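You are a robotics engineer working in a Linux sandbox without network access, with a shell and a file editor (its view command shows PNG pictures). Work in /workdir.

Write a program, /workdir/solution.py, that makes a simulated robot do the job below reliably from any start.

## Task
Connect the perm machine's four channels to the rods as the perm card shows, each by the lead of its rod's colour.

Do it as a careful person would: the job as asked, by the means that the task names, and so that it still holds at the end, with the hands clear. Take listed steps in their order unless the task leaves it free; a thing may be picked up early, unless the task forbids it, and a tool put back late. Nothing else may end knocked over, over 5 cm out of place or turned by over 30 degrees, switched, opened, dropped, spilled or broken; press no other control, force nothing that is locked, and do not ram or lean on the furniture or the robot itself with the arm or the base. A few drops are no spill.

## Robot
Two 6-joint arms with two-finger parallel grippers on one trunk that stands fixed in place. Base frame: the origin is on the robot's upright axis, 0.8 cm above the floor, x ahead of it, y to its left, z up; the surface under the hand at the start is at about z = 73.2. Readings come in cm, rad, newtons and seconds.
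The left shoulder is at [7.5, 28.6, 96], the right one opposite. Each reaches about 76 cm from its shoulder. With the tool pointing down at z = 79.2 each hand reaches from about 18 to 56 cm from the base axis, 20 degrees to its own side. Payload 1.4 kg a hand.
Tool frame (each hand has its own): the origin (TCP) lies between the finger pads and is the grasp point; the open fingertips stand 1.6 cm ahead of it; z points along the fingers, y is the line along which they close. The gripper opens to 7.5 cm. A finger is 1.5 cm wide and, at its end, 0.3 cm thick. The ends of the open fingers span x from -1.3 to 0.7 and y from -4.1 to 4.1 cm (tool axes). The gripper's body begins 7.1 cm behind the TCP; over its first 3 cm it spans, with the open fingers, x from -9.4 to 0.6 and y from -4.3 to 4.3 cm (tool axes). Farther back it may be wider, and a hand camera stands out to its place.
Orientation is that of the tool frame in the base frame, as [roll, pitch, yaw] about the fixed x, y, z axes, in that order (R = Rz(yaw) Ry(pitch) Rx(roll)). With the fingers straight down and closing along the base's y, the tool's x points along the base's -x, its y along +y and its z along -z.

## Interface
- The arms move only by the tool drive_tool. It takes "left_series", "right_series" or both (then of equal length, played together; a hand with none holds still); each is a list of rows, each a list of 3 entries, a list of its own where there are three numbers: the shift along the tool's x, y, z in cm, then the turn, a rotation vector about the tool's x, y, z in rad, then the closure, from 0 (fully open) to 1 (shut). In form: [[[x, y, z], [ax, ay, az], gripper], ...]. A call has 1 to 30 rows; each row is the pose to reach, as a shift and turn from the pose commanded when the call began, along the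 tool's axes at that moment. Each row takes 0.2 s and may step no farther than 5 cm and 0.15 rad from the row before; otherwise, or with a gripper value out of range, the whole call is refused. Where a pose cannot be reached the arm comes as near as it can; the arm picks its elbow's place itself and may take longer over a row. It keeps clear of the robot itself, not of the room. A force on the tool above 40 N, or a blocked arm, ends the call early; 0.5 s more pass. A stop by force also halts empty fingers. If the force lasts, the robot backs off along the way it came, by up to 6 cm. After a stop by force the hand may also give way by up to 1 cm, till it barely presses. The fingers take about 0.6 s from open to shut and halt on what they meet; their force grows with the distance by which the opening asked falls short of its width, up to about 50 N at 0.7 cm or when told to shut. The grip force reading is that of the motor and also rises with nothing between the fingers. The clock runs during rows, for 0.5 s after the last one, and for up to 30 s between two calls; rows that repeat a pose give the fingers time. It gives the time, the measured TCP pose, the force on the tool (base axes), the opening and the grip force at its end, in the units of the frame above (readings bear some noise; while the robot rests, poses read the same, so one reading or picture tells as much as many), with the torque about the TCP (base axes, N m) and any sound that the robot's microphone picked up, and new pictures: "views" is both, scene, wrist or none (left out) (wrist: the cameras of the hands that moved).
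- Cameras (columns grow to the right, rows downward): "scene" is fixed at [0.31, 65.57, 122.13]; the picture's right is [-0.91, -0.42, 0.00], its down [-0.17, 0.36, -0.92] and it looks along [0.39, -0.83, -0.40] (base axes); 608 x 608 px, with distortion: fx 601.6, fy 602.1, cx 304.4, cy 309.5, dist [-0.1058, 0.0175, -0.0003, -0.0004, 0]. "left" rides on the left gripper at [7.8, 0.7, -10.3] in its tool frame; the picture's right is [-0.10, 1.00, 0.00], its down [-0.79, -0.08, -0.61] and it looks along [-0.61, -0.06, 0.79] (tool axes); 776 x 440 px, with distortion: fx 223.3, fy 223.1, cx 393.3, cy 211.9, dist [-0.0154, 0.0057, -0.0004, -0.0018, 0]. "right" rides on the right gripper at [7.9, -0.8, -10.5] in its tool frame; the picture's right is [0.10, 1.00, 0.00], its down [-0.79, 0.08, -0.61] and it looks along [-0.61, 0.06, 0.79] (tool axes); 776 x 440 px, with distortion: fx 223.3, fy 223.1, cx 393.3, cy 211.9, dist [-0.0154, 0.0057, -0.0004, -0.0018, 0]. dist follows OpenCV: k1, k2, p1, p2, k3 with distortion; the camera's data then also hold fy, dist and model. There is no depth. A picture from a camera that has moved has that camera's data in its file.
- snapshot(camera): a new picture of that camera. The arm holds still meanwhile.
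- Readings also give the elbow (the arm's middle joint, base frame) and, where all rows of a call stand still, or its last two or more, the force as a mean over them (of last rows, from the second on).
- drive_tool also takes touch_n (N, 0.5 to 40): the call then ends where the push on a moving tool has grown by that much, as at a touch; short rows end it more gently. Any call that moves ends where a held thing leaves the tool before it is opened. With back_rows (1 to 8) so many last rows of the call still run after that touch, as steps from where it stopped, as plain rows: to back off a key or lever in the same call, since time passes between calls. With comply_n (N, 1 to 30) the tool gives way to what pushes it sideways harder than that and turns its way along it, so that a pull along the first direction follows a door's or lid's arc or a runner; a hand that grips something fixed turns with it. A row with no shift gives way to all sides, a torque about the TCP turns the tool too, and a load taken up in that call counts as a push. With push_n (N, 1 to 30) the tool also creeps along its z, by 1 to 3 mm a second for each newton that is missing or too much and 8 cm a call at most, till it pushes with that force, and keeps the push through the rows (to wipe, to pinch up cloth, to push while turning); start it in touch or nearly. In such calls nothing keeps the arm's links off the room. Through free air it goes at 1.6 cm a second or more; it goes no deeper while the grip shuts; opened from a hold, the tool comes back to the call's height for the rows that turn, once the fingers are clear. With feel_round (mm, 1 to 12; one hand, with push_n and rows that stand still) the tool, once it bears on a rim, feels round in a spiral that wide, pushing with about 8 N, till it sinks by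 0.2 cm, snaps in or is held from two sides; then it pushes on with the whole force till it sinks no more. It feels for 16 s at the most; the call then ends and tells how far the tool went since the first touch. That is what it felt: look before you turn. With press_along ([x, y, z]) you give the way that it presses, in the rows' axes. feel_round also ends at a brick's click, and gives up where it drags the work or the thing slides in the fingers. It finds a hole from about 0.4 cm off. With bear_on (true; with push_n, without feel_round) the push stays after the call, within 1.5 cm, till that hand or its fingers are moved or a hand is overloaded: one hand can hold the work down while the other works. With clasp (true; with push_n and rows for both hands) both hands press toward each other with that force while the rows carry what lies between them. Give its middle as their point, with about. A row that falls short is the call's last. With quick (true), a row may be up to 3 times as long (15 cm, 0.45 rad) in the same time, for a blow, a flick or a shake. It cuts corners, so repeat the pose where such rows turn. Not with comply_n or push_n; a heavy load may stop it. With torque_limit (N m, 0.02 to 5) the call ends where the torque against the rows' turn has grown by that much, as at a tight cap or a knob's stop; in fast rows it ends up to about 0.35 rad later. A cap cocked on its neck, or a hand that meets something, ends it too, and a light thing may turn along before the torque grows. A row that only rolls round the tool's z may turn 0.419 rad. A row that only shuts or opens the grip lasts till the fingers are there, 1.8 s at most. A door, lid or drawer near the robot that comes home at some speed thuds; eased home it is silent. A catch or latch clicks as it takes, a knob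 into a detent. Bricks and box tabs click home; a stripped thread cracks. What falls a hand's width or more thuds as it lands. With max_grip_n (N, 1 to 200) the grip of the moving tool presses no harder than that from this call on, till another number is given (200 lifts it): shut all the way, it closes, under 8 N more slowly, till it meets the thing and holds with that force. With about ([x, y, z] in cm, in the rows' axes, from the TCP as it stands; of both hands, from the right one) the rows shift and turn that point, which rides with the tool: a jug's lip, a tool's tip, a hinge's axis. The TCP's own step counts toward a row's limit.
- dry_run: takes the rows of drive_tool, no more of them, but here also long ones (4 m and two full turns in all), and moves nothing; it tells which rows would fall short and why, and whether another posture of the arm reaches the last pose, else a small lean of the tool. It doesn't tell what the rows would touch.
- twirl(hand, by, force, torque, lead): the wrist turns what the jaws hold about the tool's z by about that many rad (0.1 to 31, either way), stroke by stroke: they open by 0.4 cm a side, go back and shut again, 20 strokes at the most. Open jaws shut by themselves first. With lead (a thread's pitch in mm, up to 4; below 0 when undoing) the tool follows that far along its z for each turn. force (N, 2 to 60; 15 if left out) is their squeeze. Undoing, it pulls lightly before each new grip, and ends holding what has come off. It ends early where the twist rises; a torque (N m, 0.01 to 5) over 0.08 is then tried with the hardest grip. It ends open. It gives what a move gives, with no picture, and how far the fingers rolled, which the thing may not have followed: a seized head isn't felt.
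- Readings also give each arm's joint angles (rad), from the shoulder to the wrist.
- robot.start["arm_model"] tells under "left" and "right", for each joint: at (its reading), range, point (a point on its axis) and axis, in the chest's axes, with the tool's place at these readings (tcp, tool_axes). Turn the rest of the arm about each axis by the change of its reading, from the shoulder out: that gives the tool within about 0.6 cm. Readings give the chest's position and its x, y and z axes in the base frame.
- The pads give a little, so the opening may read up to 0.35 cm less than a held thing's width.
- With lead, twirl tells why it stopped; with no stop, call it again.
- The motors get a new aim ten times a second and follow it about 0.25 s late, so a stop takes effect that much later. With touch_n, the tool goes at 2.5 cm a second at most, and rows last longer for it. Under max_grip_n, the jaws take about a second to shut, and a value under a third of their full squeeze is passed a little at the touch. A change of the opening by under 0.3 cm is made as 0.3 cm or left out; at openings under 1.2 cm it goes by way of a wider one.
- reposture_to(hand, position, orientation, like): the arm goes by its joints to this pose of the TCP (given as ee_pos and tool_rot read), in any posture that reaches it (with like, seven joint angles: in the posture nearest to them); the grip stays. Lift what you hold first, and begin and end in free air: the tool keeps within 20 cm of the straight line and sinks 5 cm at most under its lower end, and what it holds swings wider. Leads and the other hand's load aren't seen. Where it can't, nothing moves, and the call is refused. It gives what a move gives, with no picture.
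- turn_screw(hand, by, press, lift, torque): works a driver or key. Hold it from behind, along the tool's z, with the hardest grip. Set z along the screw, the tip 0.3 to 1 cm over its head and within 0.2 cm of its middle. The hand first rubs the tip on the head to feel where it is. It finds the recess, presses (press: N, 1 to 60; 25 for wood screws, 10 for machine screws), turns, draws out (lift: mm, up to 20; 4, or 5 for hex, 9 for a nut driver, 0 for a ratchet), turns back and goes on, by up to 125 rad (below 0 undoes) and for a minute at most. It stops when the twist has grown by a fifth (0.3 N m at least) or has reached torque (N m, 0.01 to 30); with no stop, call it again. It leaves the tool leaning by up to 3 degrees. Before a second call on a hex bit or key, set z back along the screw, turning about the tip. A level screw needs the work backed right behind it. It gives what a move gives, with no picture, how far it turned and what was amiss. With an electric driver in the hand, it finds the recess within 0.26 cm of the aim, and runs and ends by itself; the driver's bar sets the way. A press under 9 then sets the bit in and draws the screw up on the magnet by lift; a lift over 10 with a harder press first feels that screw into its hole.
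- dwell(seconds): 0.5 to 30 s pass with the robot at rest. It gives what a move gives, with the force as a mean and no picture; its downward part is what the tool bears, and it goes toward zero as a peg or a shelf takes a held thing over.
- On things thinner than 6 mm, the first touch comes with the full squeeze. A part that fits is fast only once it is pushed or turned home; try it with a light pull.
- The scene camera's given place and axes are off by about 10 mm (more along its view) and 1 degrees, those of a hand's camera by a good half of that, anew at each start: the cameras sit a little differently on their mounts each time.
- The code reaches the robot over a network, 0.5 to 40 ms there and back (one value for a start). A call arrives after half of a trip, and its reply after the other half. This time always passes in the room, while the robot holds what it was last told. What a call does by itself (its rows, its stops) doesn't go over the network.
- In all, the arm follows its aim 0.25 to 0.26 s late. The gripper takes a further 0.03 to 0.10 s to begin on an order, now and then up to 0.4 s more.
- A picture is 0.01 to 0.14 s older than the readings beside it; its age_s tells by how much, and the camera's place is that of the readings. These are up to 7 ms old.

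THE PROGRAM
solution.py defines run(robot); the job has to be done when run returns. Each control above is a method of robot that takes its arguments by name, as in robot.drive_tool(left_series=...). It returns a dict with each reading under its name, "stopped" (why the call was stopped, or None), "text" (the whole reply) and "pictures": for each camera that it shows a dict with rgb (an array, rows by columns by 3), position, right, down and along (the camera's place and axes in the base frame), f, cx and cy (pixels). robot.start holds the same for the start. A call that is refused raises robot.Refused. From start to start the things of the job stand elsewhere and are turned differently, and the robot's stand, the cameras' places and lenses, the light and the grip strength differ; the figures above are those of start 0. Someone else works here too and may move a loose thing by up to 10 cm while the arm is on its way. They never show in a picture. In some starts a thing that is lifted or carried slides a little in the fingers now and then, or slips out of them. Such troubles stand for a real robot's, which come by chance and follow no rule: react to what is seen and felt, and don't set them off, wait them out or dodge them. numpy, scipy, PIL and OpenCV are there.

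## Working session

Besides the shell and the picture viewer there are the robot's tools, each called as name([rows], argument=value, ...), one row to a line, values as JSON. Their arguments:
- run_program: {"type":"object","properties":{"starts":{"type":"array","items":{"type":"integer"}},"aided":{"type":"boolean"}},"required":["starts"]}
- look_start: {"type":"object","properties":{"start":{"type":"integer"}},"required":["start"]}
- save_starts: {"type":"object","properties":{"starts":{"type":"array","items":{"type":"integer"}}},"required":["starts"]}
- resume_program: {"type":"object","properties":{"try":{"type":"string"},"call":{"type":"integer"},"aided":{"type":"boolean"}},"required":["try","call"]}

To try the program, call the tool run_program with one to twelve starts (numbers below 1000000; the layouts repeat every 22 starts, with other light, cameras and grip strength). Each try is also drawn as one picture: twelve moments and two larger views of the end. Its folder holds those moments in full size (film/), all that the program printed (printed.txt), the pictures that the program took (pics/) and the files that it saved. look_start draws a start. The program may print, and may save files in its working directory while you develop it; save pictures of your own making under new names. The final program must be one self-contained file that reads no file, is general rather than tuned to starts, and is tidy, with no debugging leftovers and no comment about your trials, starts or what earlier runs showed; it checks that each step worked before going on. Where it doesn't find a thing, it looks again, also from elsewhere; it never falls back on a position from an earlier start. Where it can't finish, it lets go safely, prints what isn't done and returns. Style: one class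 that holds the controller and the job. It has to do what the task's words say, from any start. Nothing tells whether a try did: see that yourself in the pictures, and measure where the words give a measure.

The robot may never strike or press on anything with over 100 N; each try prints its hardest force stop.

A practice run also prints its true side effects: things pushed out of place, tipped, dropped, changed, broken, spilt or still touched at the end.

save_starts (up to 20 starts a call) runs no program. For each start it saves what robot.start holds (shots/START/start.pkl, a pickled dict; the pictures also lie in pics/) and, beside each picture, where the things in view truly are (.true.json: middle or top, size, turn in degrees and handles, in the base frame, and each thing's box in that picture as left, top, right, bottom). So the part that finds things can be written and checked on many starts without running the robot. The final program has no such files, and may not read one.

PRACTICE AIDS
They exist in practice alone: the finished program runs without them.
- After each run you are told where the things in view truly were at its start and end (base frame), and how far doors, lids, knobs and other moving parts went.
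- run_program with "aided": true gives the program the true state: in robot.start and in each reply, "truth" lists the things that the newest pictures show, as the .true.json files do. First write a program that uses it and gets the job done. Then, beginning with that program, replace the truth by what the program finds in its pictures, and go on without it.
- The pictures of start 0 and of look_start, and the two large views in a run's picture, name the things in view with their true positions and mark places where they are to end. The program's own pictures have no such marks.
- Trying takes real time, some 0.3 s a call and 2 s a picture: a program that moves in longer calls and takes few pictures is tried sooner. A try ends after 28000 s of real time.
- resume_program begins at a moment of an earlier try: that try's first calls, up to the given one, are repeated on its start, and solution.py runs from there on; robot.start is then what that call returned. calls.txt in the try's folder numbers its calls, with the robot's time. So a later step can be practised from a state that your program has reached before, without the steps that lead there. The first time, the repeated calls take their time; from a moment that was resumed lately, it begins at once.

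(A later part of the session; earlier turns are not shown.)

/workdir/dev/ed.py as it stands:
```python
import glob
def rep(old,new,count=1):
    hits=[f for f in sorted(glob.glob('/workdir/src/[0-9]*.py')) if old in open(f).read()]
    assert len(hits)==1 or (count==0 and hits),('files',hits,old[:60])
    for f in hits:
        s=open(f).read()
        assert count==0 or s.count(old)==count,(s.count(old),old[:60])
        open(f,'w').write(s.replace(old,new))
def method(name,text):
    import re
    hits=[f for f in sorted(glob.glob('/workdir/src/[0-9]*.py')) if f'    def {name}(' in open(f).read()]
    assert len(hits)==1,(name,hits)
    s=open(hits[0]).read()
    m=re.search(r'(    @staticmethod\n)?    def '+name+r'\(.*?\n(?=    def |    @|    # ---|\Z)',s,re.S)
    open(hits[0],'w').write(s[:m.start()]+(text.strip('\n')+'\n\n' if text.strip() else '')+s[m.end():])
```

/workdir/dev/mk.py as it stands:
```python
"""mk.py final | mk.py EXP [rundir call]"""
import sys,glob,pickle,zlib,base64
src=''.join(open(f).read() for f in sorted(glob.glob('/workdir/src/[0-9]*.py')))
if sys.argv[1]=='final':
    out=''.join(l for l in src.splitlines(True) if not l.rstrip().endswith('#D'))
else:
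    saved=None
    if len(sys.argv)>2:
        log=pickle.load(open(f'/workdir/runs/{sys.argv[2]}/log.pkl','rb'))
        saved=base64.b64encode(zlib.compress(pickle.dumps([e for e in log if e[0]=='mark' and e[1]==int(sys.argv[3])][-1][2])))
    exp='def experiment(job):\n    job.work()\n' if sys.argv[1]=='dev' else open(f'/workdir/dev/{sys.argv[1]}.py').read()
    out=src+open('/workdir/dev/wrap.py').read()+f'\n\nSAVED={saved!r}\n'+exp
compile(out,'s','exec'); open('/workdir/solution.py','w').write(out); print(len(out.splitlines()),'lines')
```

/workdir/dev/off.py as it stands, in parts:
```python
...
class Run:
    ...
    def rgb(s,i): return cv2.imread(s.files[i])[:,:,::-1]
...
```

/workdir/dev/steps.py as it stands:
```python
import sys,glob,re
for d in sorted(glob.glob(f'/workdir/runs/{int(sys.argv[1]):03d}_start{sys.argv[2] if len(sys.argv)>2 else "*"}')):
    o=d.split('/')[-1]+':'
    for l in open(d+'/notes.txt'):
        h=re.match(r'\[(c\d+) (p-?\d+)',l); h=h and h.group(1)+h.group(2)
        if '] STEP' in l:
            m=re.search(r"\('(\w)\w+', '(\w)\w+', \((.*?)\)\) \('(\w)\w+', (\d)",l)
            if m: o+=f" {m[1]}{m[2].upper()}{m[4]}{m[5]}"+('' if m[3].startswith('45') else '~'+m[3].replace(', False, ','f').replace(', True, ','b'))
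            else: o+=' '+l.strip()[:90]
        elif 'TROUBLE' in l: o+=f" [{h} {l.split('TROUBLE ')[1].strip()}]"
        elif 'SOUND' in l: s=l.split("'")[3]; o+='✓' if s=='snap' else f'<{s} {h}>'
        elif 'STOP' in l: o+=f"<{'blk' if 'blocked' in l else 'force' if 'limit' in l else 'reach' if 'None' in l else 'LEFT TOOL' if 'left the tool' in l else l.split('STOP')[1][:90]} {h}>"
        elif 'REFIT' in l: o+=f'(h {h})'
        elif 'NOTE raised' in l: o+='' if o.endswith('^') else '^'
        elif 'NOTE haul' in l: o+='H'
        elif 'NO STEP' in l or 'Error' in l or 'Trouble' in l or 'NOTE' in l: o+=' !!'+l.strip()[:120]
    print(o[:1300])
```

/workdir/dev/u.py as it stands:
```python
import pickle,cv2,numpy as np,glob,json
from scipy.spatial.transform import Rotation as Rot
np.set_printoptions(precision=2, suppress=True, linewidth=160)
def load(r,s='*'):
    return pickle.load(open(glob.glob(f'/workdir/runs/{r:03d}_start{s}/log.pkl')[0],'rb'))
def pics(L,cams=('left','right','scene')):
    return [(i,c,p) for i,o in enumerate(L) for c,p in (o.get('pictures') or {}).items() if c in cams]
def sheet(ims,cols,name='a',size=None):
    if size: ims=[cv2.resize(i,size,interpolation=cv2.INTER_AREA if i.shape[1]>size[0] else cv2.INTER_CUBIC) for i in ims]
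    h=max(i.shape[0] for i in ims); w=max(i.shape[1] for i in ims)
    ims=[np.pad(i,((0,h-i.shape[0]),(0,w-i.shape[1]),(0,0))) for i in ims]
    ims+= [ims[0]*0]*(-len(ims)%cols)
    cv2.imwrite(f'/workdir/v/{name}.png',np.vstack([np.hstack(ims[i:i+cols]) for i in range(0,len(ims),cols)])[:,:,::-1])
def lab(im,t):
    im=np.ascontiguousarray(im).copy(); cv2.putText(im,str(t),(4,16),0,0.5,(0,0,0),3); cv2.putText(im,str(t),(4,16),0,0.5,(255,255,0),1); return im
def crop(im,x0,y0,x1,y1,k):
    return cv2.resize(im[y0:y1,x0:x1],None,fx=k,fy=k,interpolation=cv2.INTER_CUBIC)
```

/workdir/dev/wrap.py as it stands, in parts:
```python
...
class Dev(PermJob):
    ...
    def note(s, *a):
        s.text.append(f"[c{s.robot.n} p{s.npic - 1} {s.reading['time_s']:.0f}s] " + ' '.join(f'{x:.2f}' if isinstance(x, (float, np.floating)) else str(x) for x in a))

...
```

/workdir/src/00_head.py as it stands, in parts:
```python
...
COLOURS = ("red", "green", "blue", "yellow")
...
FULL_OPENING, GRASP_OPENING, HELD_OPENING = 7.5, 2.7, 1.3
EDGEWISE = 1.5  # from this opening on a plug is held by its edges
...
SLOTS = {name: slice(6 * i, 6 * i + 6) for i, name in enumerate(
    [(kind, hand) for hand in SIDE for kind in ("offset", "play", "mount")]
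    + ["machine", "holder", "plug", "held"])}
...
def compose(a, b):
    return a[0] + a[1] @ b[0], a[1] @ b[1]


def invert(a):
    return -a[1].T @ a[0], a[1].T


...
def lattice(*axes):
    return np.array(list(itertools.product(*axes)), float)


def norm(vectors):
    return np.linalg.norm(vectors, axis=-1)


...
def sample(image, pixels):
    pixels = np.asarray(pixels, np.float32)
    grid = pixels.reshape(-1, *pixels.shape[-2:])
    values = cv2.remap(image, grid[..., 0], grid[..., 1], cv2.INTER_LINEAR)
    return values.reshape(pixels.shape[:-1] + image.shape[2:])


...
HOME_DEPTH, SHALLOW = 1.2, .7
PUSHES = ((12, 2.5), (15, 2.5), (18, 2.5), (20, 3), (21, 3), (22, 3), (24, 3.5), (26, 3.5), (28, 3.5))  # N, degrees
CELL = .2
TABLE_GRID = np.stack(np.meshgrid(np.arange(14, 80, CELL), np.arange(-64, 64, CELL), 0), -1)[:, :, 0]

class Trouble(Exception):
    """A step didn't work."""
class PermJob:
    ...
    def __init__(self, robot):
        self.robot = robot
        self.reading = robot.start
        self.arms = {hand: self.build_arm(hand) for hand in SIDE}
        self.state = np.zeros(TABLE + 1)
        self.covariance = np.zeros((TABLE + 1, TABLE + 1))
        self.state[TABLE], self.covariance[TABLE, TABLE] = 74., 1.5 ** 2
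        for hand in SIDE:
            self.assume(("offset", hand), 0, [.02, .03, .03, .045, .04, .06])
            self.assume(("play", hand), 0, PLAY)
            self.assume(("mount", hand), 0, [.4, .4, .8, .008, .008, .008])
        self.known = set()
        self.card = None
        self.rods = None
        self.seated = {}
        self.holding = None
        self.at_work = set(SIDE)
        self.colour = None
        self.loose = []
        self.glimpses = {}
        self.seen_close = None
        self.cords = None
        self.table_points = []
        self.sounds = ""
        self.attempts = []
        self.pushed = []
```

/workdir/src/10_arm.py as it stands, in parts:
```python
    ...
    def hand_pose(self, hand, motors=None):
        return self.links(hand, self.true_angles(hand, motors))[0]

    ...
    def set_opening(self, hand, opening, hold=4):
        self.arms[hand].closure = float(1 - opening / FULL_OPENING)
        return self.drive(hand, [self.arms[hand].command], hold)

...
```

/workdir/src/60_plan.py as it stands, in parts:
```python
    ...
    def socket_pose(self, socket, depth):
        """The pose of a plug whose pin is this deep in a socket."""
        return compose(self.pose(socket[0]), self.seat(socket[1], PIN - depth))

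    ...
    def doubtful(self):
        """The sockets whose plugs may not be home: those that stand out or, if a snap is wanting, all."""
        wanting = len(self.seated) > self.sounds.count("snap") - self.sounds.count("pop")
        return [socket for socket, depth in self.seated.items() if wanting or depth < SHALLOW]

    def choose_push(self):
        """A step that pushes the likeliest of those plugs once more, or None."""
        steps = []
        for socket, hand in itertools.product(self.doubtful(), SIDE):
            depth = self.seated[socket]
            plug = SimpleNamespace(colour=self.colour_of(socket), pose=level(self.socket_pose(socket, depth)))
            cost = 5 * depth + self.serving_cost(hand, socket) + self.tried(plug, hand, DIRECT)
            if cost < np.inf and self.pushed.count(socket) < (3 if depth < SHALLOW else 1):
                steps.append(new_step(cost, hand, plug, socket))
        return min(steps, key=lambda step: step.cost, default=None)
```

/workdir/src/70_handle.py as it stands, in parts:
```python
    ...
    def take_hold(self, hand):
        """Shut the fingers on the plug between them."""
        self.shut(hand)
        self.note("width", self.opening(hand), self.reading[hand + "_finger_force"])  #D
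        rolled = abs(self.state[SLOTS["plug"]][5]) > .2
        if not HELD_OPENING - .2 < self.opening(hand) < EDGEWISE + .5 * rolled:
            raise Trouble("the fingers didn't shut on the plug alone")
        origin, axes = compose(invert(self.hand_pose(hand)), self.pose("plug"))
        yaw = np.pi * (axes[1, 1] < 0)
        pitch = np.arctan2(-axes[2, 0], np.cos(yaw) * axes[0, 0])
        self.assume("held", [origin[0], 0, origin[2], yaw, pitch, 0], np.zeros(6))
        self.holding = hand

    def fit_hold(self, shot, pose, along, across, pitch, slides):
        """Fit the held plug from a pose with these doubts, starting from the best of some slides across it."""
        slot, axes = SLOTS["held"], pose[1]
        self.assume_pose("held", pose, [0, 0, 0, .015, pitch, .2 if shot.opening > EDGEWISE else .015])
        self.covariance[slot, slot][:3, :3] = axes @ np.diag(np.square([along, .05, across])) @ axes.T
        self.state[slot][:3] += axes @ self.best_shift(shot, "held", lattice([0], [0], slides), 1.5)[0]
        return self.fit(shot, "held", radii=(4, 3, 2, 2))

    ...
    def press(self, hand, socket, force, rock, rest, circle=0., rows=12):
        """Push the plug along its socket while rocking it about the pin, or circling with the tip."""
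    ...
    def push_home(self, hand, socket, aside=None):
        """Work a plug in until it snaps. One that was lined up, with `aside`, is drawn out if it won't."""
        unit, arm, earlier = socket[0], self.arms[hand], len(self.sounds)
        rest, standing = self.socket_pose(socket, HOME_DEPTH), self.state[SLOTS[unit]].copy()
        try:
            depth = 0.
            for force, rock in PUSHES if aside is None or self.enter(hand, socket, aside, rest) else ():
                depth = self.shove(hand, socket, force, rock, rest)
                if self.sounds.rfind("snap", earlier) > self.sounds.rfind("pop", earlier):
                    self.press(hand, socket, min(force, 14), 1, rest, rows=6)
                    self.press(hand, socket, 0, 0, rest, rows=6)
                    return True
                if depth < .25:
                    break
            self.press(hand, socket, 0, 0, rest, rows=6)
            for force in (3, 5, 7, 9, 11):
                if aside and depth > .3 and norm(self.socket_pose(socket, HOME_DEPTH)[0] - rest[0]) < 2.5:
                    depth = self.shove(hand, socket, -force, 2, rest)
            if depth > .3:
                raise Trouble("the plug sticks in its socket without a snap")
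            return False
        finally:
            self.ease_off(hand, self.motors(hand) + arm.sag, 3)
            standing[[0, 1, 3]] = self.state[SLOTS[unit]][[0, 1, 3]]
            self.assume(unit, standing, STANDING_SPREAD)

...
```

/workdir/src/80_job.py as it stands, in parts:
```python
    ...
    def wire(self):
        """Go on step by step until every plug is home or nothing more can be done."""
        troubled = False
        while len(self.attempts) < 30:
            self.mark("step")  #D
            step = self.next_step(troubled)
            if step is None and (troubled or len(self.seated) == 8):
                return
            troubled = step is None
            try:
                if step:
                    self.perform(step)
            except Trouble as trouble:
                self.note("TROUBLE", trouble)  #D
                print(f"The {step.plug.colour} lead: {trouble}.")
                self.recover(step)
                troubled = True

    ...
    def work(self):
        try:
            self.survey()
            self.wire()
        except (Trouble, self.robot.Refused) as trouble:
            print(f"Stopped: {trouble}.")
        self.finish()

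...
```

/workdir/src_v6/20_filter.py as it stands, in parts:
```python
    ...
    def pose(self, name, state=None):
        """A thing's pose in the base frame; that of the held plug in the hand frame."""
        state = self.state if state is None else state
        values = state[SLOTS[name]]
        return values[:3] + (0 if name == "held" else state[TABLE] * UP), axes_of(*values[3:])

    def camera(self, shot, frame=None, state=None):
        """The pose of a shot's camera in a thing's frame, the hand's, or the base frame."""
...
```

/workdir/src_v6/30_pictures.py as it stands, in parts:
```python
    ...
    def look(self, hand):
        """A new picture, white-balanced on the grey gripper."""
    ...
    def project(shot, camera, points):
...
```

```bash
cd /workdir/dev; cat > e_drop.py <<'EOF'
def experiment(job):
    plain = job.follow
    rng = np.random.default_rng(int(abs(job.robot.start["left_ee_pos"][1]) * 1000) + int(job.robot.start["pictures"]["left"]["f"] * 100))
    box = dict(n=0, at=set(rng.choice(np.arange(2, 34), 4, replace=False)))
    def follow(self, hand, path, hold=4, learn=True, bias=0.):
        if self.holding == hand and np.isscalar(bias) and hold > 2:
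            box["n"] += 1
            if box["n"] in box["at"]:
                plain(hand, path[:max(1, int(len(path) * rng.uniform(.3, .9)))], 0, False)
                self.note("NOTE TESTDROP", self.hand_pose(hand)[0])
                self.set_opening(hand, 2.7, 6); self.set_opening(hand, 0)
                return False
        return plain(hand, path, hold, learn, bias)
    Dev.follow = follow
    job.work()
EOF
python mk.py e_drop
```

```text
1977 lines
```

run_program(starts=[9,11,12,14,19])

```text
start 9: the program ran to its end; ended at 831 s after 458 calls; force stops 0; side effects: none; picture: runs/040_start9/film.png
truly, at the start (base frame, cm): red lead middle [36.5, -10.9, 75.2]; red plug middle [37.0, 12.4, 75.6], turned 178.0 degrees; red plug middle [35.5, -34.2, 75.6], turned 177.0 degrees; blue lead middle [34.0, -1.9, 75.2]; blue plug middle [33.2, 21.4, 75.6], turned -176.0 degrees; blue plug middle [33.7, -25.2, 75.6], turned 179.0 degrees; yellow lead middle [39.2, 2.9, 75.2]; yellow plug middle [38.1, 26.1, 75.6], turned -177.0 degrees; yellow plug middle [40.1, -20.4, 75.6], turned -177.0 degrees; green lead middle [44.2, -1.2, 75.2]; green plug middle [42.4, 22.0, 75.6], turned -176.0 degrees; green plug middle [45.9, -24.5, 75.6], turned -176.0 degrees; perm rod holder middle [56.3, -19.9, 78.2], turned -98.0 degrees; perm machine middle [57.5, 4.3, 80.7], turned -87.0 degrees
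truly, at the end (base frame, cm): red lead middle [38.7, -10.8, 76.9]; red plug middle [50.7, -3.2, 79.1], turned 93.0 degrees; red plug middle [50.9, -17.9, 79.1], turned -92.0 degrees; blue lead middle [41.7, -5.9, 77.8]; blue plug middle [50.0, 11.1, 79.1], turned 93.0 degrees; blue plug middle [50.7, -22.7, 79.1], turned -93.0 degrees; yellow lead middle [40.4, -12.6, 77.1]; yellow plug middle [50.5, 1.5, 79.1], turned 93.0 degrees; yellow plug middle [50.5, -27.5, 79.1], turned -93.0 degrees; green lead middle [39.1, -3.8, 76.7]; green plug middle [50.2, 6.3, 79.1], turned 93.0 degrees; green plug middle [51.1, -13.1, 79.1], turned -92.0 degrees
The red lead: the plug slipped out of the fingers.
The yellow lead: the plug didn't get to its socket.
The yellow lead: the plug didn't get to its socket.
Done: the four channels are connected to the rods as the card shows.
seated 8 steps 13 ssssssss [1.29 1.28 1.31 1.31 1.25 1.24 1.37 1.21]

start 11: the program ran to its end; ended at 2024 s after 1003 calls; force stops 4, the hardest at 40 N; side effects: none; picture: runs/040_start11/film.png
truly, at the start (base frame, cm): red lead middle [33.4, 7.8, 74.2]; red plug middle [33.6, 31.0, 74.6], turned 179.0 degrees; red plug middle [33.0, -15.5, 74.6], turned 179.0 degrees; blue lead middle [40.7, 3.7, 74.2]; blue plug middle [43.2, 26.8, 74.6], turned 174.0 degrees; blue plug middle [38.0, -19.5, 74.6], turned 174.0 degrees; yellow lead middle [49.2, -8.9, 74.2]; yellow plug middle [44.4, 13.9, 74.6], turned -169.0 degrees; yellow plug middle [53.7, -31.7, 74.6], turned -169.0 degrees; green lead middle [47.7, 11.4, 74.2]; green plug middle [44.5, 34.5, 74.6], turned -172.0 degrees; green plug middle [50.7, -11.7, 74.6], turned -172.0 degrees; perm machine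 middle [58.4, 10.7, 79.8], turned -90.0 degrees; perm rod holder middle [59.6, -12.2, 77.3], turned -89.0 degrees
truly, at the end (base frame, cm): red lead middle [49.3, -5.4, 77.4]; red plug middle [52.3, 3.4, 78.1], turned 91.0 degrees; red plug middle [52.5, -9.7, 78.1], turned -90.0 degrees; blue lead middle [39.8, 3.3, 75.0]; blue plug middle [52.1, 17.8, 78.1], turned 91.0 degrees; blue plug middle [37.7, -18.9, 74.6], turned 173.0 degrees; yellow lead middle [40.0, -5.0, 75.4]; yellow plug middle [52.2, 8.2, 78.1], turned 91.0 degrees; yellow plug middle [47.1, -22.9, 74.6], turned -128.0 degrees; green lead middle [40.6, 3.1, 75.8]; green plug middle [52.2, 13.0, 78.1], turned 91.0 degrees; green plug middle [52.2, -4.9, 78.2], turned -90.0 degrees
The green lead: the fingers didn't shut on the plug alone.
The green lead: the fingers didn't shut on the plug alone.
The green lead: the fingers didn't shut on the plug alone.
The yellow lead: the plug didn't get to its place.
The yellow lead: the plug didn't get to its socket.
The yellow lead: the plug didn't get to its place.
The green lead: the plug didn't get to its socket.
The green lead: the plug isn't where it was.
The green lead: the fingers didn't shut on the plug alone.
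The green lead: the plug doesn't line up with its socket.
The green lead: the plug sticks in its socket without a snap.
The green lead: the plug sticks in its socket without a snap.
The red lead: the plug sticks in its socket without a snap.
The red lead: the plug doesn't show between the fingers.
The green lead: the plug sticks in its socket without a snap.
The blue lead: the plug sticks in its socket without a snap.
The yellow lead: the plug sticks in its socket without a snap.
Not done: the blue lead isn't plugged into the holder.
Not done: the yellow lead isn't plugged into the holder.
Not sure: a plug may not be quite home.
seated 6 steps 30 sssss [1.13 1.3  1.25 1.26 1.33 1.05]

start 12: the program ran to its end; ended at 1019 s after 547 calls; force stops 0; side effects: none; picture: runs/040_start12/film.png
truly, at the start (base frame, cm): red lead middle [29.0, -10.6, 74.7]; red plug middle [30.8, 12.6, 75.1], turned 175.0 degrees; red plug middle [27.0, -33.8, 75.1], turned 175.0 degrees; blue lead middle [32.4, -2.2, 74.7]; blue plug middle [34.5, 21.0, 75.1], turned 175.0 degrees; blue plug middle [30.2, -25.4, 75.1], turned 175.0 degrees; yellow lead middle [37.4, -9.8, 74.7]; yellow plug middle [37.6, 13.5, 75.1], turned 179.0 degrees; yellow plug middle [37.0, -33.1, 75.1], turned 179.0 degrees; green lead middle [40.5, -12.0, 74.7]; green plug middle [40.6, 11.3, 75.1], turned 180.0 degrees; green plug middle [40.2, -35.3, 75.1], turned 180.0 degrees; perm rod holder middle [52.3, -26.9, 77.8], turned -93.0 degrees; perm machine middle [53.1, -1.5, 80.3], turned -95.0 degrees
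truly, at the end (base frame, cm): red lead middle [33.7, -15.9, 76.4]; red plug middle [45.7, -8.4, 78.6], turned 86.0 degrees; red plug middle [45.8, -24.5, 78.6], turned -92.0 degrees; blue lead middle [38.6, -11.6, 76.3]; blue plug middle [46.5, 5.9, 78.6], turned 88.0 degrees; blue plug middle [45.5, -29.2, 78.6], turned -93.0 degrees; yellow lead middle [37.7, -16.8, 76.3]; yellow plug middle [46.0, -3.6, 78.6], turned 86.0 degrees; yellow plug middle [45.3, -34.0, 78.6], turned -93.0 degrees; green lead middle [35.4, -11.5, 76.4]; green plug middle [46.3, 1.1, 78.6], turned 87.0 degrees; green plug middle [45.9, -19.7, 78.6], turned -92.0 degrees; perm rod holder middle [52.9, -27.1, 77.8], turned -92.0 degrees
The green lead: the plug didn't get to its place.
The green lead: the plug slipped out of the fingers.
The blue lead: the plug slipped out of the fingers.
The blue lead: the plug didn't get to its socket.
Done: the four channels are connected to the rods as the card shows.
seated 8 steps 15 ssssssss [1.31 1.31 1.29 1.27 1.29 1.19 1.08 1.3 ]

start 14: the program ran to its end; ended at 1162 s after 630 calls; force stops 0; side effects: none; picture: runs/040_start14/film.png
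truly, at the start (base frame, cm): red lead middle [33.5, -13.7, 75.1]; red plug middle [31.4, 9.5, 75.6], turned -175.0 degrees; red plug middle [35.4, -37.0, 75.6], turned -175.0 degrees; blue lead middle [39.1, -1.5, 75.1]; blue plug middle [38.6, 21.8, 75.6], turned -179.0 degrees; blue plug middle [39.6, -24.8, 75.6], turned -179.0 degrees; yellow lead middle [46.6, -14.6, 75.2]; yellow plug middle [40.4, 7.9, 75.6], turned -170.0 degrees; yellow plug middle [52.4, -37.1, 75.6], turned -164.0 degrees; green lead middle [42.8, -0.9, 75.1]; green plug middle [44.1, 22.0, 75.6], turned -176.0 degrees; green plug middle [43.7, -23.7, 75.6], turned -162.0 degrees; perm machine middle [57.6, 4.5, 80.7], turned -84.0 degrees; perm rod holder middle [60.7, -18.3, 78.2], turned -85.0 degrees
truly, at the end (base frame, cm): red lead middle [40.3, -11.7, 76.8]; red plug middle [51.0, -3.3, 79.0], turned 95.0 degrees; red plug middle [53.5, -16.6, 79.1], turned -93.0 degrees; blue lead middle [42.9, -6.2, 77.7]; blue plug middle [49.8, 11.0, 79.1], turned 96.0 degrees; blue plug middle [53.9, -21.4, 79.1], turned -85.0 degrees; yellow lead middle [42.4, -13.6, 76.8]; yellow plug middle [50.7, 1.5, 79.1], turned 96.0 degrees; yellow plug middle [54.3, -26.2, 79.1], turned -85.0 degrees; green lead middle [39.9, -3.9, 76.8]; green plug middle [50.2, 6.2, 79.1], turned 96.0 degrees; green plug middle [53.0, -11.9, 79.1], turned -84.0 degrees
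The red lead: the plug didn't get to its socket.
The red lead: the plug didn't get to its socket.
The red lead: the plug didn't get to its socket.
The red lead: the plug didn't get to its socket.
The red lead: the fingers didn't shut on the plug alone.
Done: the four channels are connected to the rods as the card shows.
seated 8 steps 18 ssssssss [1.29 1.3  1.28 1.15 1.34 1.29 1.25 1.19]

start 19: the program ran to its end; ended at 1226 s after 659 calls; force stops 0; side effects: none; picture: runs/040_start19/film.png
truly, at the start (base frame, cm): red lead middle [33.0, -4.4, 74.6]; red plug middle [32.4, 18.9, 75.0], turned -179.0 degrees; red plug middle [33.3, -27.7, 75.0], turned -179.0 degrees; blue lead middle [40.8, 8.8, 74.6]; blue plug middle [48.8, 29.6, 75.0], turned 167.0 degrees; blue plug middle [38.9, -12.3, 75.0], turned -155.0 degrees; yellow lead middle [42.3, -2.9, 74.7]; yellow plug middle [41.6, 20.3, 75.1], turned 179.0 degrees; yellow plug middle [43.9, -26.0, 75.0], turned -178.0 degrees; green lead middle [45.2, 10.4, 74.7]; green plug middle [42.6, 33.5, 75.0], turned 178.0 degrees; green plug middle [47.0, -12.6, 75.0], turned 176.0 degrees; perm machine middle [55.2, 12.2, 80.2], turned -80.0 degrees
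truly, at the end (base frame, cm): red lead middle [38.1, -4.2, 76.3]; red plug middle [49.2, 5.0, 78.5], turned 95.0 degrees; red plug middle [50.9, -10.8, 78.5], turned -87.0 degrees; blue lead middle [41.8, 1.3, 76.4]; blue plug middle [48.0, 19.3, 78.5], turned 96.0 degrees; blue plug middle [51.2, -15.6, 78.5], turned -88.0 degrees; yellow lead middle [41.5, -6.2, 75.8]; yellow plug middle [48.8, 9.8, 78.5], turned 95.0 degrees; yellow plug middle [51.4, -20.4, 78.5], turned -87.0 degrees; green lead middle [39.4, 6.0, 76.2]; green plug middle [48.4, 14.5, 78.5], turned 95.0 degrees; green plug middle [50.7, -6.1, 78.5], turned -87.0 degrees
The blue lead: the plug didn't get to its socket.
The blue lead: the plug didn't get to its socket.
The red lead: the plug didn't get to its socket.
The blue lead: the plug can't be taken as it lies.
The blue lead: something is in the hand's way.
The red lead: the fingers didn't shut on the plug alone.
Done: the four channels are connected to the rods as the card shows.
seated 8 steps 20 ssssssss [1.3  1.29 1.27 1.29 1.21 1.24 1.3  1.32]
```

```bash
cd /workdir/dev; sed -i "s/elif 'NOTE haul' in l/elif 'TESTDROP' in l: o+=f'<DROP {h}>'\n        elif 'NOTE tow' in l: pass\n        elif 'NOTE haul' in l/; s/else: o+=' '+l.strip()\[:90\]/else: o+=f' TOW{h}'/" steps.py; python steps.py 40
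```

```text
040_start11: gRh0~0b20, 0 [c43p15 the fingers didn't shut on the plug alone] gRh0~20f20, 0 [c70p23 the fingers didn't shut on the plug alone] gRh0~20b20, 0 [c101p31 the fingers didn't shut on the plug alone]^ gLh0~20f20, 0 yRm2<DROP c158p46> [c160p46 the plug didn't get to its place]^ rLh1✓ yRm2<DROP c231p68> [c233p68 the plug didn't get to its socket] yRm2~35f0, 0 yRh3~0b0, 0 rRm3✓ yRm2<DROP c334p97> [c336p97 the plug didn't get to its place]^ yLm2~35f0, 0 gLh0<DROP c390p111> [c392p111 the plug didn't get to its socket] gRh0 [c409p118 the plug isn't where it was] gLh0 [c436p126 the fingers didn't shut on the plug alone]^ gRh0~35b0, 0H yLm2✓ gLm1~0b0, 0 gRh0 [c568p167 the plug doesn't line up with its socket]H gRh0~35f0, 0 gRm1~20f0, 0 gLm1✓^ bLm0✓^ gRh0(h c775p230)<blk c788p236> [c791p237 the plug sticks in its socket without a snap] gRh0 !![c799 p239 1624s] NOTE push again 1.15<blk c821p246><force c823p247><force c825p248><force c827p249> [c830p250 the plug sticks in its socket without a snap] !![c834 p250 1689s] NOTE relax [ 0.03 -0.03  0.02 -0.01  0.    0.03] !![c839 p251 1703s] NOTE relax [ 0.    0.04 -0.07  0.04 -0.   -0.01] rLm3 !![c842 p252 1706s] NOTE push again 1.19 [c873p263 the plug sticks in its socket without a snap] rRh1 !![c880 p265 1780s] NOTE push again 1.27 [c8
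040_start12: gRh0~0f0, 0 gRm1<DROP c61p20> [c63p20 the plug didn't get to its place] gLm1<DROP c89p28> [c92p29 the plug slipped out of the fingers] gRh0✓ yRm2✓ gRm1~35f0, 0 gRm1✓ bRm0<DROP c246p78> [c249p79 the plug slipped out of the fingers] bRm0<DROP c282p89> [c284p89 the plug didn't get to its socket]<reach c307p98> !![c307 p98 596s] NOTE relax [ 0.14 -0.27  0.27 -0.11  0.03  0.18]<reach c309p98> !![c309 p98 597s] NOTE relax [ 0.13 -0.26  0.27 -0.11  0.03  0.18] bLm0✓ rRm3✓^ bRh2✓^ yRh3✓^ rRh1~0f0, 0 rRh1✓
040_start14: rRh1<DROP c50p20> [c52p20 the plug didn't get to its socket] rRh1~35f0, 0 rRh1<DROP c97p34> [c99p34 the plug didn't get to its socket] rRh1~20f0, 0 yRm2✓ rRh1<DROP c180p59> [c182p59 the plug didn't get to its socket] rRh1<DROP c215p72> [c217p72 the plug didn't get to its socket] gRh0✓ TOWc273p93<reach c288p97><reach c290p98> !![c293 p99 539s] NOTE relax [ 0.    0.03  0.02 -0.03 -0.01  0.  ] TOWc317p110^ rRh1 [c359p124 the fingers didn't shut on the plug alone]^ rRh1✓ rRm3✓ bRm0✓ gLm1✓ bRh2~0f0, 0 bRh2✓ yRh3✓
040_start19: gRh0~20b20, 0 yLm2~0f0, 0<DROP c69p21> gLh0✓ yRm2✓ bRh2<DROP c178p56> [c180p56 the plug didn't get to its socket] bRh2<DROP c210p67> [c212p67 the plug didn't get to its socket] bRh2~35f0, 0 rRm3<DROP c268p84> [c270p84 the plug didn't get to its socket] bRh2~35f0, 0 bRh2✓ bLm0~0b0, 0 [c343p108 the plug can't be taken as it lies] bLm0~0b-20, 0 [c368p116 something is in the hand's way] bRm0~35f-20, 0 rRm3~35f-20, 30 [c421p128 the fingers didn't shut on the plug alone] TOWc435p134 rLm3✓ yRh3✓ rRh1✓ bLm0✓ gLm1✓
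040_start9: gRh0~0b0, 0 gRm1✓ gRh0✓ rRh1<DROP c137p44> [c140p45 the plug slipped out of the fingers] yRm2<DROP c171p55> [c173p55 the plug didn't get to its socket] yRm2<DROP c197p63>(h c200p64)✓ rRm3✓ bRh2✓ yRh3<DROP c313p102> [c315p102 the plug didn't get to its socket] rRh1✓ yRh3~35f0, 0 bRm0✓ yRh3✓
```

```bash
cd /workdir/dev; grep -E "^\[c(7[5-9].|8[0-3].) " ../runs/040_start11/notes.txt | grep -vE "pursue|MARK|raised" | cut -c1-170 | head -75; python -c "
from off import *
r=Run(40,11)
def c(r,i,box,k): return lab(crop(np.ascontiguousarray(r.rgb(i)[::-1,::-1]),*box,k),i)
B=(290,170,490,350)
sheet([c(r,i,B,1.7) for i in (227,228,229,230,231,232,234,236,237,239,241,250)],4,'a')"
```

```text
[c751 p219 1534s] held 40 0.41 0.41 [-0.82  0.   -1.9   0.    0.83  0.  ] 1.30
[c753 p220 1540s] held 39 0.46 0.46 [-0.82  0.   -1.9   0.    0.83  0.  ] 1.30
[c753 p220 1540s] line up [-3.74 -0.02  2.13]
[c755 p221 1543s] held 44 0.85 0.85 [-0.71 -0.03 -1.79  0.    0.68 -0.  ] 1.30
[c755 p221 1543s] line up [-2.25 -0.05  0.08]
[c757 p222 1545s] held 46 0.66 0.66 [-0.69 -0.04 -1.77  0.    0.67 -0.  ] 1.30
[c757 p222 1545s] line up [-0.6  -0.02  0.17]
[c759 p223 1547s] held 46 0.78 0.78 [-0.69 -0.04 -1.77  0.    0.67 -0.  ] 1.30
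[c759 p223 1547s] line up [-1.84  0.05  0.01]
[c761 p224 1549s] held 46 0.65 0.65 [-0.69 -0.04 -1.77 -0.    0.67 -0.  ] 1.30
[c761 p224 1549s] line up [-0.76 -0.09 -0.33]
[c763 p225 1551s] held 46 0.77 0.77 [-0.69 -0.04 -1.77  0.    0.67 -0.  ] 1.30
[c763 p225 1551s] line up [-1.78  0.13  0.02]
[c765 p226 1553s] held 46 0.68 0.68 [-0.69 -0.04 -1.77  0.    0.66 -0.  ] 1.30
[c765 p226 1553s] line up [-0.63  0.03  0.17]
[c766 p226 1555s] press 3
[c768 p227 1558s] held 45 0.66 0.66 [-0.68 -0.04 -1.77 -0.    0.66 -0.  ] 1.30
[c768 p227 1558s] gauge [-0.47  0.02  0.14] unit [ 51.73 -14.64  -0.08] [23.18 -0.48  0.7 ] F [-5.9, -1.1, 4.4]
[c769 p227 1562s] press 8
[c771 p228 1565s] held 46 0.69 0.69 [-0.69 -0.05 -1.78  0.    0.67 -0.  ] 1.30
[c771 p228 1565s] gauge [ 0.32 -0.08  0.17] unit [ 51.65 -14.38  -0.21] [21.21 -0.5   0.81] F [-4.5, -0.8, -2.6]
[c771 p228 1565s] press 12
[c773 p229 1568s] held 46 0.81 0.81 [-0.72 -0.04 -1.81 -0.    0.72 -0.  ] 1.30
[c773 p229 1568s] gauge [ 0.26 -0.01  0.17] unit [ 52.16 -13.37  -0.25] [16.34 -0.03  0.56] F [-4.6, 0.7, -7.5]
[c773 p229 1568s] press 15
[c775 p230 1571s] REFIT 45 0.72 0.48 [-0.78 -0.03 -1.98 -0.01  0.84 -0.  ] 1.33
[c775 p230 1571s] gauge [0.3  0.15 0.17] unit [ 53.13 -11.96   0.19] [9.1  1.61 0.02] F [-6.6, 2.6, -8.5]
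[c775 p230 1571s] press 18
[c777 p231 1575s] held 39 0.47 0.47 [-0.78 -0.03 -1.98  0.    0.84  0.  ] 1.33
[c777 p231 1575s] gauge [0.6  0.17 0.69] unit [ 54.17 -10.62   0.67] [3.53 1.61 0.22] F [-8.1, 2.3, -8.2]
[c777 p231 1575s] press 20
[c779 p232 1579s] held 47 0.75 0.75 [-0.82 -0.03 -2.01 -0.    0.9   0.  ] 1.30
[c779 p232 1579s] gauge [0.64 0.   0.08] unit [ 54.16 -10.51  -0.4 ] [2.92 0.04 0.12] F [-19.5, 1.5, -2.7]
[c779 p232 1579s] press 21
[c781 p233 1582s] held 47 0.64 0.64 [-0.8  -0.03 -2.   -0.01  0.9   0.  ] 1.30
[c781 p233 1582s] gauge [ 0.83 -0.03  0.13] unit [ 54.07 -10.47  -0.46] [3.04 0.19 0.12] F [-18.1, 0.9, -3.7]
[c781 p233 1582s] press 22
[c783 p234 1586s] held 47 0.69 0.69 [-0.82 -0.03 -2.01 -0.    0.91  0.  ] 1.30
[c783 p234 1586s] gauge [ 0.87 -0.01  0.12] unit [ 54.14 -10.52  -0.46] [ 3.31 -0.26  0.13] F [-19.5, 1.4, -2.3]
[c783 p234 1586s] press 24
[c785 p235 1589s] held 40 0.59 0.59 [-0.82 -0.02 -2.01 -0.01  0.92  0.  ] 1.30
[c785 p235 1589s] gauge [ 0.89 -0.    0.11] unit [ 54.07 -10.57  -0.56] [ 3.33 -0.26  0.03] F [-23.4, 1.0, -2.4]
[c785 p235 1589s] press 26
[c787 p236 1592s] held 47 0.62 0.62 [-0.83 -0.03 -2.02 -0.01  0.93  0.  ] 1.30
[c787 p236 1592s] gauge [0.88 0.   0.12] unit [ 54.11 -10.54  -0.56] [ 3.17 -0.08  0.11] F [-24.6, 0.5, -3.3]
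[c787 p236 1592s] press 28
[c788 p236 1595s] STOP stopped in row 11 (right hand): the arm was blocked; the commanded pose is now the measured one []
[c789 p237 1595s] held 47 0.58 0.58 [-0.82 -0.03 -2.01 -0.01  0.93  0.  ] 1.30
[c789 p237 1595s] gauge [0.84 0.03 0.16] unit [ 54.58 -10.39   0.08] [ 3.3  -0.39  0.33] F [-4.2, -1.2, 1.3]
[c791 p237 1599s] TROUBLE the plug sticks in its socket without a snap
[c796 p238 1614s] depth ('machine', 0) 54 0.91 0.98 0.10 [0.1  0.01 0.  ]
[c796 p238 1614s] depth ('machine', 1) 53 0.92 0.98 0.10 [ 0.08 -0.01  0.01]
[c796 p238 1614s] depth ('machine', 2) 54 0.89 0.98 0.10 [ 0.12 -0.01 -0.  ]
[c796 p238 1614s] depth ('machine', 3) 57 0.93 0.98 0.00 [0.01 0.02 0.01]
[c799 p239 1624s] depth ('holder', 0) 45 0.76 0.79 -0.10 [-0.05  0.03  0.01]
[c799 p239 1624s] depth ('holder', 1) 52 0.81 0.98 0.00 [ 0.07  0.04 -0.  ]
[c799 p239 1624s] depth ('holder', 2) 57 0.12 0.15 -0.50 [-0.47 -0.02  0.  ]
[c799 p239 1624s] depth ('holder', 3) 64 0.08 0.15 -0.50 [-0.56 -0.01  0.  ]
[c799 p239 1624s] STEP ('green', 'right', (45, False, 0, 0)) ('holder', 0) 6.05 [52.51 -3.23 77.45] None
[c799 p239 1624s] NOTE push again 1.15
[c801 p240 1628s] hover [0.04 0.01 0.  ] -0.93
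[c801 p240 1628s] finger place 0.10 -0.40
[c803 p241 1630s] plug 32 0.97 0.76 [52.43 -3.24  4.15  0.04  0.01 -0.02]
[c804 p241 1633s] settle [0.47 0.03 0.41]
[c806 p241 1636s] settle [0.19 0.09 0.16]
[c810 p241 1641s] width 1.30 60.10
[c810 p241 1641s] press 12
[c812 p242 1644s] held 46 0.68 0.68 [-0.24  0.   -1.82 -0.    0.77  0.  ] 1.30
[c812 p242 1644s] gauge [1.21 0.02 0.17] unit [ 54.3 -10.5  -0.3] [ 3.09 -0.13  0.15] F [-12.7, 2.0, 1.2]
[c812 p242 1644s] press 15
[c814 p243 1648s] held 46 0.78 0.78 [-0.26  0.   -1.84 -0.    0.78  0.  ] 1.30
[c814 p243 1648s] gauge [ 1.27 -0.    0.06] unit [ 54.19 -10.44  -0.34] [ 3.3  -0.25  0.14] F [-15.5, 1.9, 1.1]
[c814 p243 1648s] press 18
[c816 p244 1651s] held 39 0.72 0.72 [-0.25  0.01 -1.83 -0.    0.76  0.  ] 1.30
[c816 p244 1651s] gauge [1.31 0.   0.13] unit [ 54.14 -10.45  -0.38] [3.29 0.05 0.14] F [-20.9, 0.3, 0.2]
```

View /workdir/v/a.png

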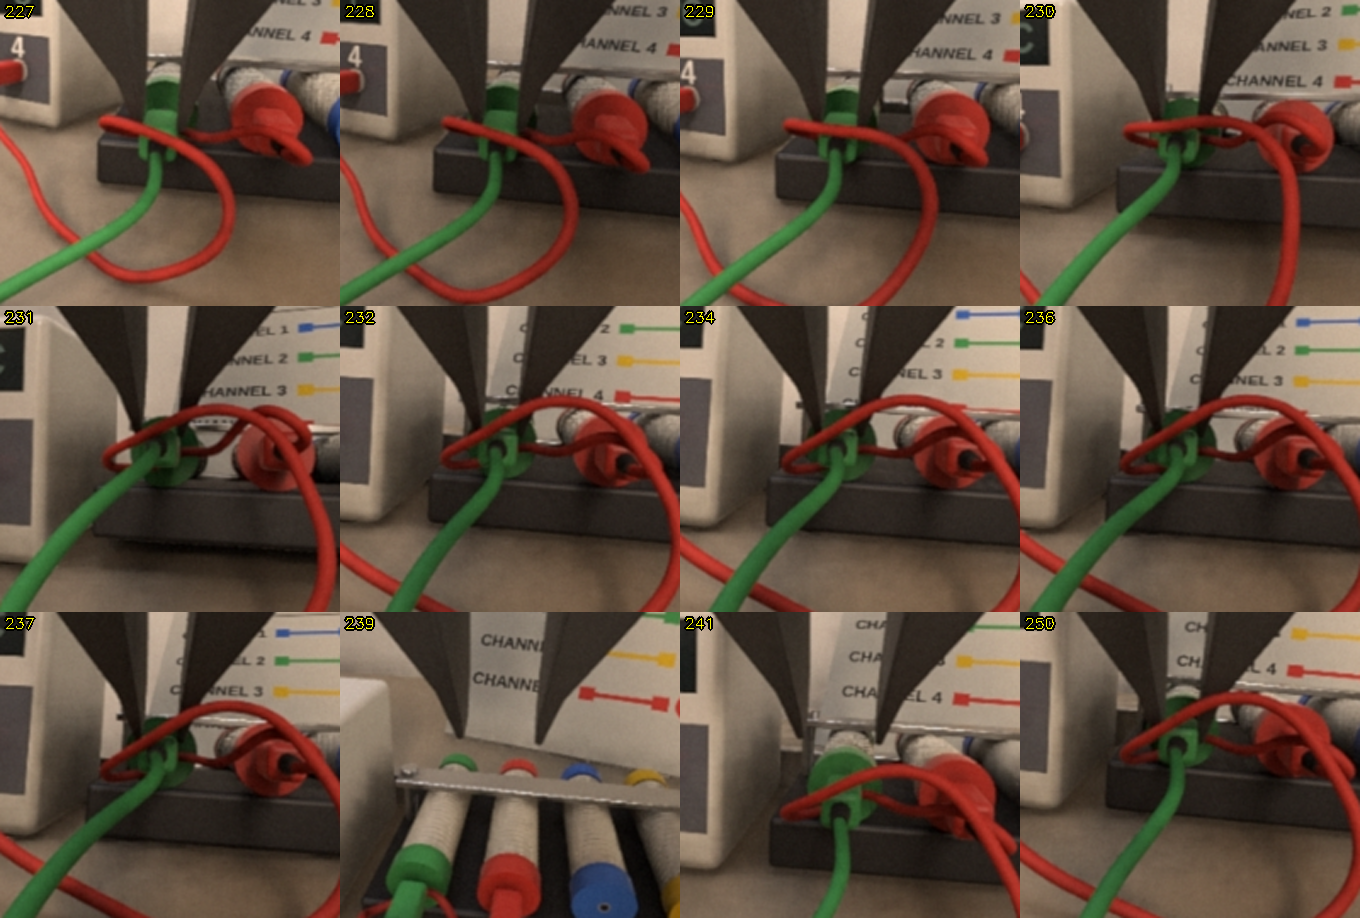

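```bash
cd /workdir/dev; cat > p47.py <<'EOF'
from ed import *
rep('''        self.seated = {}
''','''        self.seated = {}
        self.snapped = set()
''')
rep('''        """The sockets whose plugs may not be home: those that stand out or, if a snap is wanting, all."""
        wanting = len(self.seated) > self.sounds.count("snap") - self.sounds.count("pop")
        return [socket for socket, depth in self.seated.items() if wanting or depth < SHALLOW]
''','''        """The sockets whose plugs may not be home: they stand out, never snapped, or may have popped out."""
        pops = self.sounds.count("pop")
        wanting = len(self.seated) > self.sounds.count("snap") - pops
        return [socket for socket, depth in self.seated.items()
                if depth < SHALLOW or wanting and (pops or socket not in self.snapped)]
''')
rep('''            if cost < np.inf and self.pushed.count(socket) < (3 if depth < SHALLOW else 1):''',
'''            tries = 1 if socket in self.snapped and depth >= SHALLOW else 3
            if cost < np.inf and self.pushed.count(socket) < tries:''')
rep('''        """Work a plug in until it snaps. One that was lined up, with `aside`, is drawn out if it won't."""''',
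'''        """Work a plug in until it snaps, or draw it out if it won't. With `aside` it is only lined up so far."""''')
rep('''                    self.press(hand, socket, 0, 0, rest, rows=6)
                    return True''','''                    self.press(hand, socket, 0, 0, rest, rows=6)
                    self.snapped.add(socket)
                    return True''')
rep('''            for force in (3, 5, 7, 9, 11):
                if aside and depth > .3 and norm(self.socket_pose(socket, HOME_DEPTH)[0] - rest[0]) < 2.5:
''','''            pushed_to = self.socket_pose(socket, 0)[0]
            for force in (3, 5, 7, 9, 11) if aside or socket not in self.snapped else ():
                if depth > .3 and norm(self.socket_pose(socket, 0)[0] - pushed_to) < 2.5:
''')
rep("while len(self.attempts) < 30:","while len(self.attempts) < MOST_STEPS:")
rep("CELL = .2\n","MOST_STEPS = 40\nCELL = .2\n")
EOF
python p47.py; grep -E "^\[c([3-9].|1[0-3].) " ../runs/040_start11/notes.txt | grep -vE "pursue|MARK|depth" | cut -c1-190 | head -48; python -c "
from off import *
r=Run(40,11)
def c(r,i,box,k): return lab(crop(np.ascontiguousarray(r.rgb(i)[::-1,::-1]),*box,k),i)
B=(270,160,510,380)
sheet([c(r,i,B,1.45) for i in (13,14,15,22,23,30,31,40)],4,'a')"
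```

```text
[c30 p13 63s] scan 2 r(34.1,-14.3,-89) y(44.4,15.4,103) b(39.3,-18.0,-92) g(51.5,-9.6,-80) r(32.9,32.2,92) b(42.7,28.3,84) y(55.2,-29.4,-73) g(43.9,36.1,97) ['machine', 'holder']
[c30 p13 63s] STEP ('green', 'right', (0, True, 20, 0)) ('holder', 0) 1.94 [51.45 -9.65 73.66] (array([ 45.48, -10.89,  73.67]), -80)
[c32 p14 71s] hover [ 0.04 -0.1   0.08] -0.01
[c32 p14 71s] finger place 0.22 -0.40
[c34 p15 73s] plug 45 0.98 0.71 [51.43 -9.83  0.72 -1.39  0.01  0.  ]
[c35 p15 76s] settle [0.06 0.06 0.17]
[c37 p15 79s] settle [-0.03 -0.04  0.22]
[c39 p15 82s] settle [ 0.03 -0.16  0.14]
[c43 p15 86s] width 1.59 60.00
[c43 p15 86s] TROUBLE the fingers didn't shut on the plug alone
[c59 p21 129s] scan 4 r(33.9,-14.2,-89) b(39.1,-18.0,-94) g(51.7,-9.7,-80) y(44.4,15.4,102) y(55.0,-29.5,-77) r(32.9,32.3,92) b(42.7,28.2,85) g(43.8,36.0,96) ['machine', 'holder']
[c59 p21 129s] STEP ('green', 'right', (20, False, 20, 0)) ('holder', 0) 2.27 [51.69 -9.71 73.69] (array([ 45.4 , -10.95,  73.74]), -60)
[c61 p22 136s] hover [-0.04  0.05  0.05] 0.23
[c61 p22 136s] finger place 0.17 0
[c63 p23 138s] plug 52 0.92 0.34 [51.65 -9.69  0.63 -1.4   0.    0.01]
[c64 p23 141s] settle [ 0.16 -0.2   0.23]
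[c66 p23 144s] settle [-0.01  0.17 -0.04]
[c70 p23 148s] width 1.59 59.70
[c70 p23 148s] TROUBLE the fingers didn't shut on the plug alone
[c87 p29 194s] scan 4 r(33.9,-14.3,-89) b(39.1,-18.0,-95) g(51.9,-9.7,-79) y(44.4,15.3,102) y(55.0,-29.5,-77) r(32.9,32.2,92) b(42.7,28.2,83) g(43.8,36.0,97) ['machine', 'holder']
[c87 p29 194s] STEP ('green', 'right', (20, True, 20, 0)) ('holder', 0) 2.64 [51.86 -9.7  73.8 ] (array([ 45.37, -10.98,  73.82]), -80)
[c90 p30 203s] hover [ 0.04 -0.03  0.  ] -1.37
[c90 p30 203s] finger place 0.01 -0.40
[c92 p31 206s] plug 51 0.94 0.25 [51.9  -9.7   0.61 -1.4  -0.    0.04]
[c93 p31 208s] settle [-0.1   0.26  0.6 ]
[c95 p31 211s] settle [-0.   -0.27  0.24]
[c97 p31 214s] settle [0.03 0.01 0.27]
[c101 p31 218s] width 1.56 60.60
[c101 p31 218s] TROUBLE the fingers didn't shut on the plug alone
[c117 p37 261s] NOTE raised blue [42.31 27.77 74.09] [84.32  0.    0.  ] 0.93 3
[c117 p37 261s] NOTE raised green [43.29 35.22 74.2 ] [98.53  0.    0.  ] 0.84 3
[c117 p37 261s] scan 4 r(33.9,-14.3,-89) b(39.2,-18.0,-95) g(52.3,-9.5,-80) y(44.4,15.4,101) y(55.1,-29.5,-77) r(32.9,32.2,92) b(42.3,27.8,84) g(43.3,35.2,99) ['machine', 'holder']
[c117 p37 261s] STEP ('green', 'left', (20, False, 20, 0)) ('holder', 0) 3.82 [52.35 -9.52 73.83] (array([ 45.38, -10.98,  73.86]), -40)
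[c121 p38 276s] hover [-0.03  0.04  0.01] 0.85
[c121 p38 276s] finger place 0.00 0
[c123 p39 279s] plug 56 0.96 0.12 [52.32 -9.5   0.63 -1.38 -0.    0.03]
[c124 p39 281s] settle [-0.07 -0.15  0.15]
[c128 p39 285s] width 1.33 60.00
[c130 p40 288s] held 61 0.84 0.84 [-0.47 -0.04 -1.92  0.01  0.36 -0.01] 1.33
```

View /workdir/v/a.png

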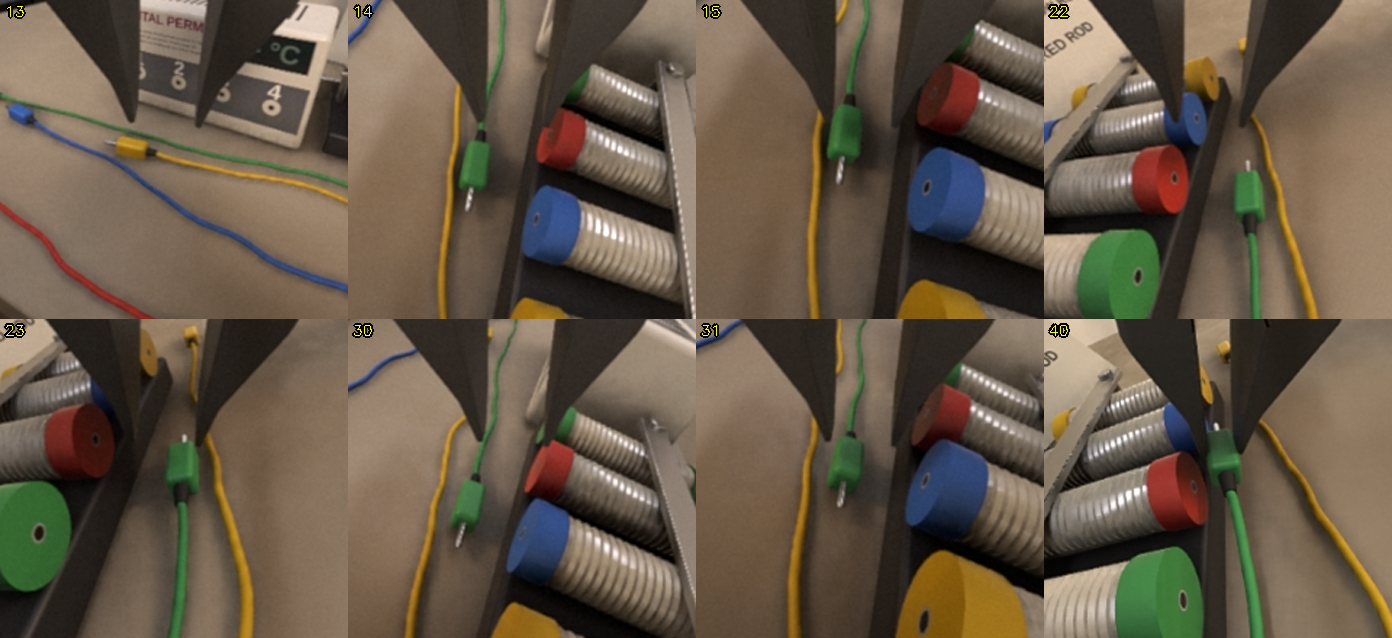

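```bash
cd /workdir/dev; cat > p48.py <<'EOF'
from ed import *
rep('''        rolled = abs(self.state[SLOTS["plug"]][5]) > .2
        if not HELD_OPENING - .2 < self.opening(hand) < EDGEWISE + .5 * rolled:
            raise Trouble("the fingers didn't shut on the plug alone")
        origin, axes = compose(invert(self.hand_pose(hand)), self.pose("plug"))
''','''        origin, axes = compose(invert(self.hand_pose(hand)), self.pose("plug"))
        opening, square = self.opening(hand), abs(axes[1, 2]) < .2
        if not HELD_OPENING - .2 < opening < EDGEWISE + .5 or opening > EDGEWISE and square and self.cord_caught(hand):
            raise Trouble("the fingers didn't shut on the plug alone")
''')
rep('''    def fit_hold(self, shot''','''    def cord_caught(self, hand):
        """Whether another lead shows at the fingertips."""
        shot = self.look(hand)
        tips = lattice(np.linspace(-.7, .7, 8), np.linspace(-1, 1, 11), np.linspace(-1.9, -1, 5))
        pixels = self.project(shot, self.camera(shot, "hand"), tips)
        return any(sample(shot.masks[colour], pixels).mean() > .01 for colour in COLOURS if colour != self.colour)

    def fit_hold(self, shot''')
EOF
python p48.py; python mk.py e_drop
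```

```text
1991 lines
```

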